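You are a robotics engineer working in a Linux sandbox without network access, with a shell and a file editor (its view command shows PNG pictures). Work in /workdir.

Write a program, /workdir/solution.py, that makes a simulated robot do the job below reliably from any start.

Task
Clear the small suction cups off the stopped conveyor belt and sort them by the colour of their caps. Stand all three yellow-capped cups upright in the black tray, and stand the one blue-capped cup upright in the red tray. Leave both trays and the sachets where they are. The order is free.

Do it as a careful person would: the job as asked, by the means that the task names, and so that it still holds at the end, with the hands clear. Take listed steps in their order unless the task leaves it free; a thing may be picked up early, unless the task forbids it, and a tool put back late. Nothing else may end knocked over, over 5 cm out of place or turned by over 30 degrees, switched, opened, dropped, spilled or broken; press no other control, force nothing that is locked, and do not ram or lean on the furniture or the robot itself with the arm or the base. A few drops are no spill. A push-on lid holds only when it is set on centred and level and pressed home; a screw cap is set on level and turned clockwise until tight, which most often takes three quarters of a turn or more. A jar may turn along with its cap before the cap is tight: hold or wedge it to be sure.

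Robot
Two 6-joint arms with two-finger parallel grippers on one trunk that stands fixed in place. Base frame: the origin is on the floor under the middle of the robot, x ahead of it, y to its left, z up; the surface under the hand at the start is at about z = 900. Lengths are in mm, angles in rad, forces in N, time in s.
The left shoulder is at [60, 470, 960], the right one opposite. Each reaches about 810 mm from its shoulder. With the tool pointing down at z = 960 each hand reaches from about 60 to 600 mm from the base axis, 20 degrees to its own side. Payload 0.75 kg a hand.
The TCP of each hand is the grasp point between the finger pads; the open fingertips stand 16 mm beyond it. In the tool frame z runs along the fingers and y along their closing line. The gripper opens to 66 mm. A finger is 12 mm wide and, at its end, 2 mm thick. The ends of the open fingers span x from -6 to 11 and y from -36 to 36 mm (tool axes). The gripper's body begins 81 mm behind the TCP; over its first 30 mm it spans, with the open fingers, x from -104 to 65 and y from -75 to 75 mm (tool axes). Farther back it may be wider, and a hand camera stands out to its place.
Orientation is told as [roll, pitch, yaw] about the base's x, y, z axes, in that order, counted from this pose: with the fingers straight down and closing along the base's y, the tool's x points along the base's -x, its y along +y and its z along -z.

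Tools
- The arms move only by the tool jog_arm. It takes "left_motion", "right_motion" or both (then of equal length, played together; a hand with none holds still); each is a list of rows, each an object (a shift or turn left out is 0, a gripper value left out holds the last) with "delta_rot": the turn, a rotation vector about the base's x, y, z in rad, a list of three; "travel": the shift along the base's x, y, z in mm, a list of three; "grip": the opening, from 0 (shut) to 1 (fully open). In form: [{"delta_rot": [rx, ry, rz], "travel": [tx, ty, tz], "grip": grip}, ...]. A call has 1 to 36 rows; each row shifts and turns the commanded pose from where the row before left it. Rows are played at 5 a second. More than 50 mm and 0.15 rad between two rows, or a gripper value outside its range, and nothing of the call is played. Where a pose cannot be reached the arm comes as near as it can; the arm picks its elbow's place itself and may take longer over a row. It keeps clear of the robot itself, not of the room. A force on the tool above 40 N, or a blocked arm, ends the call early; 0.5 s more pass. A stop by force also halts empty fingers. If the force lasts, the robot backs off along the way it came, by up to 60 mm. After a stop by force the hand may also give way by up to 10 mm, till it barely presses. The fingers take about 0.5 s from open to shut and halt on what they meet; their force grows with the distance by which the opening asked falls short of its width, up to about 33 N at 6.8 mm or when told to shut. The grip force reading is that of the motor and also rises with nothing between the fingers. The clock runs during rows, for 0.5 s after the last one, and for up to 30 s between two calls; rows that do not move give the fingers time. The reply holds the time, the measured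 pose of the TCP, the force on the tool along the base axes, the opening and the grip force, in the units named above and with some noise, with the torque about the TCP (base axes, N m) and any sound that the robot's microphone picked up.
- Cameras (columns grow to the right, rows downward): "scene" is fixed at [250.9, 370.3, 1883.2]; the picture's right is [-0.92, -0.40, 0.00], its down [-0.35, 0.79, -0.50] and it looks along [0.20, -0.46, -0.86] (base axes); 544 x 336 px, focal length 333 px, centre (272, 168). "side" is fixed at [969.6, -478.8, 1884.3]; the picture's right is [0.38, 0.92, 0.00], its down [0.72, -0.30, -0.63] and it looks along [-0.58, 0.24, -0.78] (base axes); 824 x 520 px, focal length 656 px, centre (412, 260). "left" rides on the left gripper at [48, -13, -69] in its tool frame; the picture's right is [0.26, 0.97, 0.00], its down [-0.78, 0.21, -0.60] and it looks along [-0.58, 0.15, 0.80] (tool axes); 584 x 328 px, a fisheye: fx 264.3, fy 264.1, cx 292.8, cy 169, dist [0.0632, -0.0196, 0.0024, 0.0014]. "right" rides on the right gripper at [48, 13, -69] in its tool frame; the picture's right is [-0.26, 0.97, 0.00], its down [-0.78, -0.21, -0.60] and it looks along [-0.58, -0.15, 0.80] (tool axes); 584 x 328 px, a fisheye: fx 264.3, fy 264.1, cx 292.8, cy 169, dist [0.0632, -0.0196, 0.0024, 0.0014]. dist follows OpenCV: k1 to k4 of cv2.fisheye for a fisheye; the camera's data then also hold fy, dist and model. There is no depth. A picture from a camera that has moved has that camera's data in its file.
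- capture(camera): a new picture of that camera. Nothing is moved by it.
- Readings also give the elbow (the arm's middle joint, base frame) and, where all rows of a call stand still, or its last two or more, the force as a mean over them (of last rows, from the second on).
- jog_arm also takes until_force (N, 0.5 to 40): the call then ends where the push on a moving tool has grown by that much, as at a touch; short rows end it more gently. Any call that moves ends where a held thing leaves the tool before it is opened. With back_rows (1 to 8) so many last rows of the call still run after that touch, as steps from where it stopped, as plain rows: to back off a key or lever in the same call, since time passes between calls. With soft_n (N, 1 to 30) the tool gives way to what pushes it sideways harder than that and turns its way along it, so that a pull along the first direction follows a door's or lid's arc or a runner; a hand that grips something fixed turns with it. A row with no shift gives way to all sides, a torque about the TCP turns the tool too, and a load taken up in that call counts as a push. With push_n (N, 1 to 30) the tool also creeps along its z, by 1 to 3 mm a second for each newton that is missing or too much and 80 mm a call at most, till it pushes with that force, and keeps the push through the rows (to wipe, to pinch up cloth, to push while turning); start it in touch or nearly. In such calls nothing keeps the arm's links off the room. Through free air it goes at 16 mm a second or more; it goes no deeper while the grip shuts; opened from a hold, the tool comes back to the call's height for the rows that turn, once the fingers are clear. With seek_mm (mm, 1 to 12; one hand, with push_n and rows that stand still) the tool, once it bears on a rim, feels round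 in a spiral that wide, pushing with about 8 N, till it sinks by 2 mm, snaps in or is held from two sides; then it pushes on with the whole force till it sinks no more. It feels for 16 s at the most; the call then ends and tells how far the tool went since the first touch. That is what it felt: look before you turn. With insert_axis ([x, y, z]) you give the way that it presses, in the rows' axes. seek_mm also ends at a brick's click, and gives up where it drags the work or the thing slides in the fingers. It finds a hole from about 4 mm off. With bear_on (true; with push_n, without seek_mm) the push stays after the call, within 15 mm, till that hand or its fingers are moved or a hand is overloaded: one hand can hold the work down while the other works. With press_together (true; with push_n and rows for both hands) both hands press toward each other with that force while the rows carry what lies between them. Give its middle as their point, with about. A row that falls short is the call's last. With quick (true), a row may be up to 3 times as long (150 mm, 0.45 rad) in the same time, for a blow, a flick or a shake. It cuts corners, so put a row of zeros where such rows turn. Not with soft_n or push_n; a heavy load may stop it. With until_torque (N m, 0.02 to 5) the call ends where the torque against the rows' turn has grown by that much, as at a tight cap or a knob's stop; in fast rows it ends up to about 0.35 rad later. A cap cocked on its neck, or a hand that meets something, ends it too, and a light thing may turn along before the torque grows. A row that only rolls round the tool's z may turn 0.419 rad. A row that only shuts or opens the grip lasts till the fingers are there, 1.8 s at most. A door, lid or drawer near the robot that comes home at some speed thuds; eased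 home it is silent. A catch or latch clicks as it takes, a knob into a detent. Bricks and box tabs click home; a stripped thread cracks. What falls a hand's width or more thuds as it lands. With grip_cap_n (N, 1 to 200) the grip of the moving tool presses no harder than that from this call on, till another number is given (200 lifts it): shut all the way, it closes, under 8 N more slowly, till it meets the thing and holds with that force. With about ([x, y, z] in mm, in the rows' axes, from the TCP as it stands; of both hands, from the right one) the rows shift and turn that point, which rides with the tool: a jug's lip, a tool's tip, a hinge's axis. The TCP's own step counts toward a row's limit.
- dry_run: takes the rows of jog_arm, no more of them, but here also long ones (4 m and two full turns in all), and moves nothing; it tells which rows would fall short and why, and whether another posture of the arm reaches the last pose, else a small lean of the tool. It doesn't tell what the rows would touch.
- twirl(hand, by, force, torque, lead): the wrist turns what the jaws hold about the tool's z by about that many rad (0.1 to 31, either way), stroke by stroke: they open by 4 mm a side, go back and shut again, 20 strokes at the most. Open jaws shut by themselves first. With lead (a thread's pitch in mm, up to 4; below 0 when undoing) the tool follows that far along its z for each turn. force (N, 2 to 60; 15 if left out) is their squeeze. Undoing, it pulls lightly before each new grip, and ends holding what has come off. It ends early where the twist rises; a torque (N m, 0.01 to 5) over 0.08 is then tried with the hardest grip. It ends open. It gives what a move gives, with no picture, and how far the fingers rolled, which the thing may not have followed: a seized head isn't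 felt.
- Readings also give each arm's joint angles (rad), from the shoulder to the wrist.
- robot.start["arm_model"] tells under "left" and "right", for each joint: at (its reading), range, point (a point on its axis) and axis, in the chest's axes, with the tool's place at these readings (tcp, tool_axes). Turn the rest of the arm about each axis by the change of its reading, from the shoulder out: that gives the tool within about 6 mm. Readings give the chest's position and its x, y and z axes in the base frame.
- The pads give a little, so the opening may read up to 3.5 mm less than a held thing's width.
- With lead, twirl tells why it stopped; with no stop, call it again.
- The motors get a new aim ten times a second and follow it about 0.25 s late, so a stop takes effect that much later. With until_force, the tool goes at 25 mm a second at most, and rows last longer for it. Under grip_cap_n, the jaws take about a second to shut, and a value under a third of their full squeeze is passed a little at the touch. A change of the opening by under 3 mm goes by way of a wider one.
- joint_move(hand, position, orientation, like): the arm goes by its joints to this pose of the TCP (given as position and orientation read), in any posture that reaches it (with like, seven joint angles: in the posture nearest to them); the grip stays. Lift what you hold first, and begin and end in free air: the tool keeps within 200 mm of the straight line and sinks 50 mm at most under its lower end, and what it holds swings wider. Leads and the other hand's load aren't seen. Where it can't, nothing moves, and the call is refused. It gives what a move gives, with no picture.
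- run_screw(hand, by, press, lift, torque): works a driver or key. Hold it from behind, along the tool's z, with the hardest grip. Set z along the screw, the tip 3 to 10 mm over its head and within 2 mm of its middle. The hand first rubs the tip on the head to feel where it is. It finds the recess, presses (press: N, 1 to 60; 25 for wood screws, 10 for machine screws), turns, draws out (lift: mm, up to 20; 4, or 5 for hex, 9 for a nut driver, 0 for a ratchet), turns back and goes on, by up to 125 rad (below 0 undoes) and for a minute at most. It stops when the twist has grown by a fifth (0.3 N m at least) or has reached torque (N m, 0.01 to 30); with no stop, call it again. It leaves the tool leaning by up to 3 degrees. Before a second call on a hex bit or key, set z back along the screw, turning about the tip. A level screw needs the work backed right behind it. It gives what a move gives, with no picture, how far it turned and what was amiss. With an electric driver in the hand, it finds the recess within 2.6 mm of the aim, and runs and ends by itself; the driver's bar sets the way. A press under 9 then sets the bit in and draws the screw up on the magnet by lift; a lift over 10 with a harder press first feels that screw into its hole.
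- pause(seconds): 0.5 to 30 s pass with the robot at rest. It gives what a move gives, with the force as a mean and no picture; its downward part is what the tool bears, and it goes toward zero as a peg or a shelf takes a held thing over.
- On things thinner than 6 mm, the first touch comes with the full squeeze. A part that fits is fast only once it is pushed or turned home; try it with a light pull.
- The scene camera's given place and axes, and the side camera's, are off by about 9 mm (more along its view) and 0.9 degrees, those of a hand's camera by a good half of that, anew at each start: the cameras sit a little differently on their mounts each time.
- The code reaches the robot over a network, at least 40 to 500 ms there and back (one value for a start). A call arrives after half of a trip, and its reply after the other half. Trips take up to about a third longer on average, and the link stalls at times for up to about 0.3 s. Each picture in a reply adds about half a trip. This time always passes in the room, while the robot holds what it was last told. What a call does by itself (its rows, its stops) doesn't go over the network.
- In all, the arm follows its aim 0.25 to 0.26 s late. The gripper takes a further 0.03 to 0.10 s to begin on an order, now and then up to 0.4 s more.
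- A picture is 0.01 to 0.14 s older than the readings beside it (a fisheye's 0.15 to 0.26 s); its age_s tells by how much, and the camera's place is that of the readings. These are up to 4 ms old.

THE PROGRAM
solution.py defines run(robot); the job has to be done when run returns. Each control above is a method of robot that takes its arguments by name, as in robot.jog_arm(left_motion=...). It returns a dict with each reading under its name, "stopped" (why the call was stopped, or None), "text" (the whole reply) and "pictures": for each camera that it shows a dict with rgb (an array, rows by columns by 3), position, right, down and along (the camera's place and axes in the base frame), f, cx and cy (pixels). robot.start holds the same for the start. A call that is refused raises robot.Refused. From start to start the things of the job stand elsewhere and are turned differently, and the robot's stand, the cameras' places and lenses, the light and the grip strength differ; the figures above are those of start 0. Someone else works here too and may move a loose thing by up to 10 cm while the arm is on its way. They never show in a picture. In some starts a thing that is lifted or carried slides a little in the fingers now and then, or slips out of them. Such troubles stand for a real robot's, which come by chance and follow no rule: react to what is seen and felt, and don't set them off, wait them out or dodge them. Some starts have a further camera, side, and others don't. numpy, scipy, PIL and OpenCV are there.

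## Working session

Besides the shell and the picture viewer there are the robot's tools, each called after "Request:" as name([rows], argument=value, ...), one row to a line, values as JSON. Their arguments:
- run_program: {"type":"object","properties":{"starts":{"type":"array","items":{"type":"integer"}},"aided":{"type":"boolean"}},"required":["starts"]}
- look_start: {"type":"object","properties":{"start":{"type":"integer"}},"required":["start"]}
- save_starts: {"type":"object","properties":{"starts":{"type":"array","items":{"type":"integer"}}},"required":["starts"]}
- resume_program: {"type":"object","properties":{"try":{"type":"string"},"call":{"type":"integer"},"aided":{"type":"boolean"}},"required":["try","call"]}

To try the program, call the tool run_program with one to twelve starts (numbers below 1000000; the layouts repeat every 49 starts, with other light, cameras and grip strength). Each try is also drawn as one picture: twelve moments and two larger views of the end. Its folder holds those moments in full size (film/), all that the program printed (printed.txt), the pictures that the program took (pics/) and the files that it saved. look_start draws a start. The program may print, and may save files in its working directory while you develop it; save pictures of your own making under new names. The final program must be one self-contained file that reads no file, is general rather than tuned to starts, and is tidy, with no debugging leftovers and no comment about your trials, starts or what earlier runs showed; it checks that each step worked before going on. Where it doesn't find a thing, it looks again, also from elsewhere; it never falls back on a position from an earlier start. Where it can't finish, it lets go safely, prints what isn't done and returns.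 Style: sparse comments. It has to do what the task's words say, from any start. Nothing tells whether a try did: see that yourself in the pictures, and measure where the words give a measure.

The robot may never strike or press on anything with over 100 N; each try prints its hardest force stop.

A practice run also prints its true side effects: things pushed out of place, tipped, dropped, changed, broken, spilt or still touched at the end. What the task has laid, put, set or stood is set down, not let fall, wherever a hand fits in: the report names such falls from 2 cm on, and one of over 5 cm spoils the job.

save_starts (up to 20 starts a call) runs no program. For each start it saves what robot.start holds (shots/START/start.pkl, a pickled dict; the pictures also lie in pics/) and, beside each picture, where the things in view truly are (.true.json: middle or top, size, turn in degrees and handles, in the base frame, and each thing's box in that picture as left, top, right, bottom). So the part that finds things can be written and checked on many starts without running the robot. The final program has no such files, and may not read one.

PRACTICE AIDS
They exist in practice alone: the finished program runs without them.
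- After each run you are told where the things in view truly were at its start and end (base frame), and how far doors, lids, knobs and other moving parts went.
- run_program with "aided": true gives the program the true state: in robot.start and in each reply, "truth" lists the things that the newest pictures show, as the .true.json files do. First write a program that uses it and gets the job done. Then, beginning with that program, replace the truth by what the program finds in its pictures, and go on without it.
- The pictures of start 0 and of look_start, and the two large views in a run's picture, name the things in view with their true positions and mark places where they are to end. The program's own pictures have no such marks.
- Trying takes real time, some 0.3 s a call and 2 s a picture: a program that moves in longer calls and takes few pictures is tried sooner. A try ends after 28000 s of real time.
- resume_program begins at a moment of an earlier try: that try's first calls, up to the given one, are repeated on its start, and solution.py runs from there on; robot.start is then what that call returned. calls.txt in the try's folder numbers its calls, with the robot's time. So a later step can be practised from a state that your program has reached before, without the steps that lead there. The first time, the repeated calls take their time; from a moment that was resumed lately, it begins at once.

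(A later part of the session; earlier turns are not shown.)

Request:
run_program(starts=[412,413,414,415,416,417,418,419,420,421,422,423])

```text
start 412: the program ran to its end; ended at 335 s after 244 calls; force stops 2, the hardest at 40 N; side effects: none; picture: runs/018_start412/film.png
truly, at the start (base frame, mm): yellow-capped suction cup middle [569.0, -29.0, 921.0], turned -115.0 degrees; black parts tray top [500.0, -150.0, 904.0], turned 90.0 degrees; yellow-capped suction cup middle [504.0, 6.0, 921.0], turned 69.0 degrees; yellow-capped suction cup middle [641.0, 150.0, 921.0], turned -179.0 degrees; blue-capped suction cup middle [495.0, 147.0, 921.0], turned 147.0 degrees; red hold tray top [594.0, 314.0, 904.0], turned -167.0 degrees; black parts tray middle [500.0, -150.0, 914.0], turned 90.0 degrees; weed killer sachet middle [420.0, 420.0, 903.0], turned -172.0 degrees; red hold tray middle [594.0, 314.0, 914.0], turned -167.0 degrees
truly, at the end (base frame, mm): yellow-capped suction cup middle [435.0, -152.0, 925.0], turned -157.0 degrees; black parts tray top [500.0, -150.0, 904.0], turned 90.0 degrees; yellow-capped suction cup middle [555.0, -151.0, 925.0], turned 41.0 degrees; yellow-capped suction cup middle [493.0, -150.0, 925.0], turned -177.0 degrees; blue-capped suction cup middle [593.0, 312.0, 925.0], turned 165.0 degrees; red hold tray top [594.0, 314.0, 904.0], turned -167.0 degrees; weed killer sachet middle [420.0, 420.0, 903.0], turned -172.0 degrees; black parts tray middle [500.0, -150.0, 914.0], turned 90.0 degrees; weed killer sachet middle [435.0, 620.0, 903.0], turned 166.0 degrees; red hold tray middle [594.0, 314.0, 914.0], turned -167.0 degrees
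truly, parts that move: belt direction switch turns from 0 (shut) to 60 (open) degrees: 0 at the start, 0 to 0 on the way, 0 at the end; belt speed switch turns from 0 (shut) to 60 (open) degrees: 0 at the start, 0 to 0 on the way, 0 at the end; check scale tare button slides from 0 (shut) to 2 (open) mm: -0 at the start, -0 to -0 on the way, -0 at the end
Looking again: the blue cup has moved.
Done: 3 of 3 yellow-capped cups seen standing in the black tray.
Done: 1 of 1 blue-capped cups seen standing in the red tray.

start 413: the program ran to its end; ended at 286 s after 236 calls; force stops 0; side effects: none; picture: runs/018_start413/film.png
truly, at the start (base frame, mm): yellow-capped suction cup middle [571.0, -49.0, 921.0], turned 5.0 degrees; black parts tray top [555.0, -224.0, 904.0], turned 10.0 degrees; yellow-capped suction cup middle [524.0, 42.0, 921.0], turned 20.0 degrees; yellow-capped suction cup middle [628.0, 68.0, 921.0], turned 153.0 degrees; blue-capped suction cup middle [517.0, 127.0, 921.0], turned -9.0 degrees; red hold tray top [592.0, 269.0, 904.0], turned 175.0 degrees; black parts tray middle [555.0, -224.0, 914.0], turned 10.0 degrees; weed killer sachet middle [420.0, 370.0, 903.0], turned -172.0 degrees; red hold tray middle [592.0, 269.0, 914.0], turned 175.0 degrees
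truly, at the end (base frame, mm): yellow-capped suction cup middle [562.0, -278.0, 925.0], turned 64.0 degrees; black parts tray top [555.0, -224.0, 904.0], turned 10.0 degrees; yellow-capped suction cup middle [544.0, -158.0, 925.0], turned 48.0 degrees; yellow-capped suction cup middle [554.0, -223.0, 925.0], turned 144.0 degrees; blue-capped suction cup middle [584.0, 271.0, 925.0], turned 79.0 degrees; red hold tray top [592.0, 269.0, 904.0], turned 175.0 degrees; weed killer sachet middle [420.0, 370.0, 903.0], turned -172.0 degrees; weed killer sachet middle [435.0, 570.0, 903.0], turned 166.0 degrees; black parts tray middle [555.0, -224.0, 914.0], turned 10.0 degrees; red hold tray middle [592.0, 269.0, 914.0], turned 175.0 degrees
truly, parts that move: belt direction switch turns from 0 (shut) to 60 (open) degrees: 0 at the start, 0 to 0 on the way, 0 at the end; check scale tare button slides from 0 (shut) to 2 (open) mm: -0 at the start, -0 to -0 on the way, -0 at the end; belt speed switch turns from 0 (shut) to 60 (open) degrees: 0 at the start, 0 to 0 on the way, 0 at the end; emergency stop slides from 0 (shut) to 8 (open) mm: 0 at the start, 0 to 0 on the way, 0 at the end; main switch turns from 0 (shut) to 90 (open) degrees: 90 at the start, 90 to 90 on the way, 90 at the end; count reset button slides from 0 (shut) to 4 (open) mm: -0 at the start, -0 to -0 on the way, -0 at the end
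Done: 3 of 3 yellow-capped cups seen standing in the black tray.
Done: 1 of 1 blue-capped cups seen standing in the red tray.

start 414: the program ran to its end; ended at 212 s after 205 calls; force stops 0; side effects: none; picture: runs/018_start414/film.png
truly, at the start (base frame, mm): yellow-capped suction cup middle [579.0, -84.0, 921.0], turned 60.0 degrees; black parts tray top [570.0, -266.0, 904.0], turned -10.0 degrees; yellow-capped suction cup middle [525.0, 5.0, 921.0], turned 102.0 degrees; yellow-capped suction cup middle [636.0, 63.0, 921.0], turned -103.0 degrees; blue-capped suction cup middle [526.0, 68.0, 921.0], turned -83.0 degrees; red hold tray top [606.0, 218.0, 904.0], turned 4.0 degrees; weed killer sachet middle [420.0, 320.0, 903.0], turned -172.0 degrees; black parts tray middle [570.0, -266.0, 914.0], turned -10.0 degrees; red hold tray middle [606.0, 218.0, 914.0], turned 4.0 degrees
truly, at the end (base frame, mm): yellow-capped suction cup middle [572.0, -267.0, 925.0], turned 15.0 degrees; black parts tray top [570.0, -266.0, 904.0], turned -10.0 degrees; yellow-capped suction cup middle [578.0, -203.0, 925.0], turned 100.0 degrees; yellow-capped suction cup middle [554.0, -318.0, 925.0], turned -75.0 degrees; blue-capped suction cup middle [606.0, 220.0, 925.0], turned 6.0 degrees; red hold tray top [606.0, 218.0, 904.0], turned 4.0 degrees; weed killer sachet middle [420.0, 320.0, 903.0], turned -172.0 degrees; weed killer sachet middle [435.0, 520.0, 903.0], turned 166.0 degrees; black parts tray middle [570.0, -266.0, 914.0], turned -10.0 degrees
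truly, parts that move: belt direction switch turns from 0 (shut) to 60 (open) degrees: 0 at the start, 0 to 0 on the way, 0 at the end; check scale tare button slides from 0 (shut) to 2 (open) mm: -0 at the start, -0 to -0 on the way, -0 at the end; belt speed switch turns from 0 (shut) to 60 (open) degrees: 0 at the start, 0 to 0 on the way, 0 at the end; main switch turns from 0 (shut) to 90 (open) degrees: 90 at the start, 90 to 90 on the way, 90 at the end; count reset button slides from 0 (shut) to 4 (open) mm: -0 at the start, -0 to -0 on the way, -0 at the end; emergency stop slides from 0 (shut) to 8 (open) mm: 0 at the start, 0 to 0 on the way, 0 at the end
Done: 3 of 3 yellow-capped cups seen standing in the black tray.
Done: 1 of 1 blue-capped cups seen standing in the red tray.

start 415: the program ran to its end; ended at 246 s after 230 calls; force stops 0; side effects: none; picture: runs/018_start415/film.png
truly, at the start (base frame, mm): yellow-capped suction cup middle [550.0, 44.0, 921.0], turned 178.0 degrees; black parts tray top [466.0, -147.0, 904.0], turned -39.0 degrees; yellow-capped suction cup middle [485.0, 64.0, 921.0], turned 97.0 degrees; yellow-capped suction cup middle [657.0, 178.0, 921.0], turned -48.0 degrees; blue-capped suction cup middle [534.0, 183.0, 921.0], turned 129.0 degrees; red hold tray top [565.0, 349.0, 904.0], turned -177.0 degrees; black parts tray middle [466.0, -147.0, 914.0], turned -39.0 degrees; weed killer sachet middle [420.0, 420.0, 903.0], turned -172.0 degrees; red hold tray middle [565.0, 349.0, 914.0], turned -177.0 degrees; weed killer sachet middle [435.0, 620.0, 903.0], turned 166.0 degrees
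truly, at the end (base frame, mm): yellow-capped suction cup middle [465.0, -145.0, 925.0], turned 154.0 degrees; black parts tray top [466.0, -147.0, 904.0], turned -39.0 degrees; yellow-capped suction cup middle [501.0, -99.0, 925.0], turned 86.0 degrees; yellow-capped suction cup middle [425.0, -193.0, 925.0], turned -29.0 degrees; blue-capped suction cup middle [567.0, 346.0, 925.0], turned -167.0 degrees; red hold tray top [565.0, 349.0, 904.0], turned -177.0 degrees; weed killer sachet middle [420.0, 420.0, 903.0], turned -172.0 degrees; black parts tray middle [466.0, -147.0, 914.0], turned -39.0 degrees; red hold tray middle [565.0, 349.0, 914.0], turned -177.0 degrees; weed killer sachet middle [435.0, 620.0, 903.0], turned 166.0 degrees
Done: 3 of 3 yellow-capped cups seen standing in the black tray.
Done: 1 of 1 blue-capped cups seen standing in the red tray.

start 416: the program ran to its end; ended at 246 s after 202 calls; force stops 0; side effects: none; picture: runs/018_start416/film.png
truly, at the start (base frame, mm): yellow-capped suction cup middle [542.0, -7.0, 921.0], turned -2.0 degrees; black parts tray top [530.0, -202.0, 904.0], turned 13.0 degrees; yellow-capped suction cup middle [470.0, 10.0, 921.0], turned 0.0 degrees; yellow-capped suction cup middle [583.0, 100.0, 921.0], turned 110.0 degrees; blue-capped suction cup middle [512.0, 127.0, 921.0], turned 110.0 degrees; red hold tray top [567.0, 320.0, 904.0], turned -179.0 degrees; black parts tray middle [530.0, -202.0, 914.0], turned 13.0 degrees; weed killer sachet middle [420.0, 370.0, 903.0], turned -172.0 degrees; red hold tray middle [567.0, 320.0, 914.0], turned -179.0 degrees
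truly, at the end (base frame, mm): yellow-capped suction cup middle [525.0, -208.0, 925.0], turned -6.0 degrees; black parts tray top [530.0, -202.0, 904.0], turned 13.0 degrees; yellow-capped suction cup middle [513.0, -147.0, 925.0], turned 29.0 degrees; yellow-capped suction cup middle [537.0, -263.0, 925.0], turned 145.0 degrees; blue-capped suction cup middle [568.0, 320.0, 925.0], turned 132.0 degrees; red hold tray top [567.0, 320.0, 904.0], turned -179.0 degrees; weed killer sachet middle [420.0, 370.0, 903.0], turned -172.0 degrees; weed killer sachet middle [435.0, 570.0, 903.0], turned 166.0 degrees; black parts tray middle [530.0, -202.0, 914.0], turned 13.0 degrees; red hold tray middle [567.0, 320.0, 914.0], turned -179.0 degrees
truly, parts that move: belt direction switch turns from 0 (shut) to 60 (open) degrees: 0 at the start, 0 to 0 on the way, 0 at the end; belt speed switch turns from 0 (shut) to 60 (open) degrees: 0 at the start, 0 to 0 on the way, 0 at the end; main switch turns from 0 (shut) to 90 (open) degrees: 90 at the start, 90 to 90 on the way, 90 at the end; count reset button slides from 0 (shut) to 4 (open) mm: -0 at the start, -0 to -0 on the way, -0 at the end
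Looking again: the yellow cup has moved.
Done: 3 of 3 yellow-capped cups seen standing in the black tray.
Done: 1 of 1 blue-capped cups seen standing in the red tray.

start 417: the program ran to its end; ended at 268 s after 199 calls; force stops 0; side effects: none; picture: runs/018_start417/film.png
truly, at the start (base frame, mm): yellow-capped suction cup middle [535.0, -36.0, 921.0], turned 6.0 degrees; black parts tray top [493.0, -224.0, 904.0], turned 90.0 degrees; yellow-capped suction cup middle [471.0, -15.0, 921.0], turned -35.0 degrees; yellow-capped suction cup middle [588.0, 40.0, 921.0], turned -78.0 degrees; blue-capped suction cup middle [469.0, 77.0, 921.0], turned -173.0 degrees; red hold tray top [500.0, 260.0, 904.0], turned 90.0 degrees; black parts tray middle [493.0, -224.0, 914.0], turned 90.0 degrees; red hold tray middle [500.0, 260.0, 914.0], turned 90.0 degrees; weed killer sachet middle [420.0, 370.0, 903.0], turned -172.0 degrees
truly, at the end (base frame, mm): yellow-capped suction cup middle [491.0, -222.0, 925.0], turned -6.0 degrees; black parts tray top [493.0, -224.0, 904.0], turned 90.0 degrees; yellow-capped suction cup middle [553.0, -223.0, 925.0], turned -56.0 degrees; yellow-capped suction cup middle [434.0, -223.0, 925.0], turned -120.0 degrees; blue-capped suction cup middle [501.0, 254.0, 925.0], turned 179.0 degrees; red hold tray top [500.0, 260.0, 904.0], turned 90.0 degrees; weed killer sachet middle [420.0, 370.0, 903.0], turned -172.0 degrees; black parts tray middle [493.0, -224.0, 914.0], turned 90.0 degrees; red hold tray middle [500.0, 260.0, 914.0], turned 90.0 degrees; weed killer sachet middle [435.0, 570.0, 903.0], turned 166.0 degrees
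truly, parts that move: belt direction switch turns from 0 (shut) to 60 (open) degrees: 0 at the start, 0 to 0 on the way, 0 at the end; belt speed switch turns from 0 (shut) to 60 (open) degrees: 0 at the start, 0 to 0 on the way, 0 at the end; check scale tare button slides from 0 (shut) to 2 (open) mm: -0 at the start, -0 to -0 on the way, -0 at the end
Done: 3 of 3 yellow-capped cups seen standing in the black tray.
Done: 1 of 1 blue-capped cups seen standing in the red tray.

start 418: the program ran to its end; ended at 262 s after 189 calls; force stops 0; side effects: none; picture: runs/018_start418/film.png
truly, at the start (base frame, mm): yellow-capped suction cup middle [575.0, -71.0, 921.0], turned 168.0 degrees; black parts tray top [504.0, -229.0, 904.0], turned 106.0 degrees; yellow-capped suction cup middle [469.0, -45.0, 921.0], turned -48.0 degrees; yellow-capped suction cup middle [595.0, 40.0, 921.0], turned 102.0 degrees; blue-capped suction cup middle [502.0, 83.0, 921.0], turned -7.0 degrees; red hold tray top [500.0, 260.0, 904.0], turned 90.0 degrees; black parts tray middle [504.0, -229.0, 914.0], turned 106.0 degrees; red hold tray middle [500.0, 260.0, 914.0], turned 90.0 degrees; weed killer sachet middle [420.0, 370.0, 903.0], turned -172.0 degrees
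truly, at the end (base frame, mm): yellow-capped suction cup middle [444.0, -246.0, 925.0], turned 114.0 degrees; black parts tray top [505.0, -229.0, 904.0], turned 106.0 degrees; yellow-capped suction cup middle [560.0, -209.0, 925.0], turned -66.0 degrees; yellow-capped suction cup middle [501.0, -225.0, 925.0], turned 74.0 degrees; blue-capped suction cup middle [494.0, 257.0, 925.0], turned -24.0 degrees; red hold tray top [500.0, 260.0, 904.0], turned 90.0 degrees; weed killer sachet middle [420.0, 370.0, 903.0], turned -172.0 degrees; red hold tray middle [500.0, 260.0, 914.0], turned 90.0 degrees; black parts tray middle [505.0, -229.0, 914.0], turned 106.0 degrees; weed killer sachet middle [435.0, 570.0, 903.0], turned 166.0 degrees
truly, parts that move: belt direction switch turns from 0 (shut) to 60 (open) degrees: 0 at the start, 0 to 0 on the way, 0 at the end; check scale tare button slides from 0 (shut) to 2 (open) mm: -0 at the start, -0 to -0 on the way, -0 at the end
Done: 3 of 3 yellow-capped cups seen standing in the black tray.
Done: 1 of 1 blue-capped cups seen standing in the red tray.

start 419: the program ran to its end; ended at 223 s after 196 calls; force stops 0; side effects: none; picture: runs/018_start419/film.png
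truly, at the start (base frame, mm): yellow-capped suction cup middle [544.0, -23.0, 921.0], turned 86.0 degrees; black parts tray top [467.0, -173.0, 904.0], turned 90.0 degrees; yellow-capped suction cup middle [489.0, 81.0, 921.0], turned -177.0 degrees; yellow-capped suction cup middle [582.0, 161.0, 921.0], turned 71.0 degrees; blue-capped suction cup middle [488.0, 144.0, 921.0], turned -12.0 degrees; red hold tray top [500.0, 310.0, 904.0], turned 90.0 degrees; black parts tray middle [467.0, -173.0, 914.0], turned 90.0 degrees; red hold tray middle [500.0, 310.0, 914.0], turned 90.0 degrees; weed killer sachet middle [420.0, 420.0, 903.0], turned -172.0 degrees
truly, at the end (base frame, mm): yellow-capped suction cup middle [469.0, -173.0, 925.0], turned 64.0 degrees; black parts tray top [467.0, -173.0, 904.0], turned 90.0 degrees; yellow-capped suction cup middle [529.0, -177.0, 925.0], turned 147.0 degrees; yellow-capped suction cup middle [410.0, -172.0, 925.0], turned -11.0 degrees; blue-capped suction cup middle [495.0, 310.0, 925.0], turned -37.0 degrees; red hold tray top [500.0, 310.0, 904.0], turned 90.0 degrees; weed killer sachet middle [420.0, 420.0, 903.0], turned -172.0 degrees; black parts tray middle [467.0, -173.0, 914.0], turned 90.0 degrees; red hold tray middle [500.0, 310.0, 914.0], turned 90.0 degrees; weed killer sachet middle [435.0, 620.0, 903.0], turned 166.0 degrees
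truly, parts that move: belt direction switch turns from 0 (shut) to 60 (open) degrees: 0 at the start, 0 to 0 on the way, 0 at the end; belt speed switch turns from 0 (shut) to 60 (open) degrees: 0 at the start, 0 to 0 on the way, 0 at the end
Looking again: the blue cup has moved.
Done: 3 of 3 yellow-capped cups seen standing in the black tray.
Done: 1 of 1 blue-capped cups seen standing in the red tray.

start 420: the program ran to its end; ended at 272 s after 194 calls; force stops 0; side effects: none; picture: runs/018_start420/film.png
truly, at the start (base frame, mm): yellow-capped suction cup middle [550.0, -50.0, 921.0], turned 0.0 degrees; black parts tray top [491.0, -227.0, 904.0], turned 22.0 degrees; yellow-capped suction cup middle [481.0, -30.0, 921.0], turned 29.0 degrees; yellow-capped suction cup middle [607.0, 21.0, 921.0], turned -82.0 degrees; blue-capped suction cup middle [466.0, 69.0, 921.0], turned -99.0 degrees; red hold tray top [488.0, 214.0, 904.0], turned 83.0 degrees; red hold tray middle [488.0, 214.0, 914.0], turned 83.0 degrees; black parts tray middle [491.0, -227.0, 914.0], turned 22.0 degrees; weed killer sachet middle [420.0, 370.0, 903.0], turned -172.0 degrees
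truly, at the end (base frame, mm): yellow-capped suction cup middle [494.0, -222.0, 925.0], turned -25.0 degrees; black parts tray top [492.0, -226.0, 904.0], turned 22.0 degrees; yellow-capped suction cup middle [465.0, -168.0, 925.0], turned 110.0 degrees; yellow-capped suction cup middle [517.0, -282.0, 925.0], turned 179.0 degrees; blue-capped suction cup middle [486.0, 203.0, 925.0], turned -103.0 degrees; red hold tray top [488.0, 214.0, 904.0], turned 84.0 degrees; weed killer sachet middle [420.0, 370.0, 903.0], turned -172.0 degrees; black parts tray middle [492.0, -226.0, 914.0], turned 22.0 degrees; red hold tray middle [488.0, 214.0, 914.0], turned 84.0 degrees; weed killer sachet middle [435.0, 570.0, 903.0], turned 166.0 degrees
truly, parts that move: belt direction switch turns from 0 (shut) to 60 (open) degrees: 0 at the start, 0 to 0 on the way, 0 at the end
Done: 3 of 3 yellow-capped cups seen standing in the black tray.
Done: 1 of 1 blue-capped cups seen standing in the red tray.

start 421: the program ran to its end; ended at 198 s after 196 calls; force stops 0; side effects: none; picture: runs/018_start421/film.png
truly, at the start (base frame, mm): yellow-capped suction cup middle [534.0, -110.0, 921.0], turned 80.0 degrees; black parts tray top [508.0, -267.0, 904.0], turned 178.0 degrees; yellow-capped suction cup middle [474.0, -2.0, 921.0], turned 138.0 degrees; yellow-capped suction cup middle [659.0, 45.0, 921.0], turned 6.0 degrees; blue-capped suction cup middle [510.0, 60.0, 921.0], turned 10.0 degrees; red hold tray top [588.0, 172.0, 905.0], turned 94.0 degrees; weed killer sachet middle [420.0, 320.0, 903.0], turned -172.0 degrees; red hold tray middle [588.0, 172.0, 915.0], turned 94.0 degrees; conveyor belt middle [505.0, -906.0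, 871.0], slid to -0.0 (shut 0.0, open 4.0)
truly, at the end (base frame, mm): yellow-capped suction cup middle [512.0, -263.0, 925.0], turned 18.0 degrees; black parts tray top [508.0, -267.0, 904.0], turned 178.0 degrees; yellow-capped suction cup middle [510.0, -199.0, 925.0], turned 151.0 degrees; yellow-capped suction cup middle [505.0, -321.0, 925.0], turned -5.0 degrees; blue-capped suction cup middle [587.0, 175.0, 927.0], turned 40.0 degrees; red hold tray top [588.0, 172.0, 905.0], turned 94.0 degrees; weed killer sachet middle [420.0, 320.0, 903.0], turned -172.0 degrees; black parts tray middle [508.0, -267.0, 914.0], turned 178.0 degrees; weed killer sachet middle [435.0, 520.0, 903.0], turned 166.0 degrees
truly, parts that move: conveyor belt slides from 0 (shut) to 4 (open) mm: -0 at the start, -0 to -0 on the way, -0 at the end; belt direction switch turns from 0 (shut) to 60 (open) degrees: 0 at the start, 0 to 0 on the way, 0 at the end; check scale tare button slides from 0 (shut) to 2 (open) mm: -0 at the start, -0 to -0 on the way, -0 at the end
Done: 3 of 3 yellow-capped cups seen standing in the black tray.
Done: 1 of 1 blue-capped cups seen standing in the red tray.

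start 422: the program ran to its end; ended at 194 s after 189 calls; force stops 0; side effects: none; picture: runs/018_start422/film.png
truly, at the start (base frame, mm): yellow-capped suction cup middle [565.0, 3.0, 921.0], turned -79.0 degrees; black parts tray top [545.0, -230.0, 904.0], turned -106.0 degrees; yellow-capped suction cup middle [469.0, 48.0, 921.0], turned -134.0 degrees; yellow-capped suction cup middle [602.0, 79.0, 921.0], turned 146.0 degrees; blue-capped suction cup middle [495.0, 110.0, 921.0], turned 10.0 degrees; red hold tray top [603.0, 321.0, 905.0], turned -162.0 degrees; black parts tray middle [545.0, -230.0, 914.0], turned -106.0 degrees; weed killer sachet middle [420.0, 370.0, 903.0], turned -172.0 degrees; red hold tray middle [603.0, 321.0, 915.0], turned -162.0 degrees
truly, at the end (base frame, mm): yellow-capped suction cup middle [545.0, -217.0, 925.0], turned -95.0 degrees; black parts tray top [545.0, -230.0, 904.0], turned -106.0 degrees; yellow-capped suction cup middle [598.0, -257.0, 925.0], turned -179.0 degrees; yellow-capped suction cup middle [483.0, -224.0, 925.0], turned 57.0 degrees; blue-capped suction cup middle [601.0, 324.0, 927.0], turned 51.0 degrees; red hold tray top [603.0, 321.0, 905.0], turned -162.0 degrees; weed killer sachet middle [420.0, 370.0, 903.0], turned -172.0 degrees; black parts tray middle [545.0, -230.0, 914.0], turned -106.0 degrees; weed killer sachet middle [435.0, 570.0, 903.0], turned 166.0 degrees; red hold tray middle [603.0, 321.0, 915.0], turned -162.0 degrees
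truly, parts that move: check scale tare button slides from 0 (shut) to 2 (open) mm: -0 at the start, -0 to -0 on the way, -0 at the end; belt direction switch turns from 0 (shut) to 60 (open) degrees: 0 at the start, 0 to 0 on the way, 0 at the end
Done: 3 of 3 yellow-capped cups seen standing in the black tray.
Done: 1 of 1 blue-capped cups seen standing in the red tray.

start 423: the program ran to its end; ended at 305 s after 237 calls; force stops 0; side effects: none; picture: runs/018_start423/film.png
truly, at the start (base frame, mm): yellow-capped suction cup middle [525.0, 89.0, 921.0], turned 20.0 degrees; black parts tray top [532.0, -122.0, 904.0], turned -4.0 degrees; yellow-capped suction cup middle [470.0, 110.0, 921.0], turned 0.0 degrees; yellow-capped suction cup middle [627.0, 226.0, 921.0], turned 10.0 degrees; blue-capped suction cup middle [509.0, 188.0, 921.0], turned 72.0 degrees; red hold tray top [500.0, 360.0, 904.0], turned 90.0 degrees; black parts tray middle [532.0, -122.0, 914.0], turned -4.0 degrees; red hold tray middle [500.0, 360.0, 914.0], turned 90.0 degrees; weed killer sachet middle [420.0, 470.0, 903.0], turned -172.0 degrees
truly, at the end (base frame, mm): yellow-capped suction cup middle [536.0, -118.0, 925.0], turned -6.0 degrees; black parts tray top [532.0, -122.0, 904.0], turned -4.0 degrees; yellow-capped suction cup middle [540.0, -57.0, 925.0], turned 49.0 degrees; yellow-capped suction cup middle [533.0, -177.0, 925.0], turned -7.0 degrees; blue-capped suction cup middle [496.0, 362.0, 925.0], turned 109.0 degrees; red hold tray top [500.0, 360.0, 904.0], turned 90.0 degrees; weed killer sachet middle [420.0, 470.0, 903.0], turned -172.0 degrees; red hold tray middle [500.0, 360.0, 914.0], turned 90.0 degrees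; black parts tray middle [532.0, -122.0, 914.0], turned -4.0 degrees
truly, parts that move: belt direction switch turns from 0 (shut) to 60 (open) degrees: 0 at the start, 0 to 0 on the way, 0 at the end; belt speed switch turns from 0 (shut) to 60 (open) degrees: 0 at the start, 0 to 0 on the way, 0 at the end; main switch turns from 0 (shut) to 90 (open) degrees: 90 at the start, 90 to 90 on the way, 90 at the end; emergency stop slides from 0 (shut) to 8 (open) mm: 0 at the start, 0 to 0 on the way, 0 at the end
Looking again: the blue cup has moved.
Done: 3 of 3 yellow-capped cups seen standing in the black tray.
Done: 1 of 1 blue-capped cups seen standing in the red tray.
```

```bash
cd /workdir && cmp solution.py runs/018_start412/solution.py && echo same; head -5 runs/018_start412/calls.txt | cut -c1-200; grep -n -i "stop\|force" runs/018_start412/calls.txt | cut -c1-260 | head; cat runs/018_start412/printed.txt; ls runs/018_start412/pics | head -12 | tr '\n' ' '; cat runs/018_start412/pics/$(ls runs/018_start412/pics | grep right.json | sed -n 3p) | head -c 500
```

```text
same
1 1.9 s jog_arm
2 4.0 s jog_arm
3 4.3 s capture
4 7.5 s capture
5 13.7 s jog_arm
Looking again: the blue cup has moved.
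Done: 3 of 3 yellow-capped cups seen standing in the black tray.
Done: 1 of 1 blue-capped cups seen standing in the red tray.
000_left.json 000_left.png 000_right.json 000_right.png 000_scene.json 000_scene.png 000_side.json 000_side.png 003_side.json 003_side.png 004_scene.json 004_scene.png {"position": [453.1, -72.1, 1018.3], "right": [-0.7471, 0.6553, 0.1117], "down": [0.3945, 0.3017, 0.8679], "along": [0.5351, 0.6924, -0.4839], "f": 264.3, "cx": 292.8, "cy": 169.0, "fy": 264.1, "dist": [0.0632, -0.0196, 0.0024, 0.0014], "model": "fisheye", "age_s": 0.198}
```

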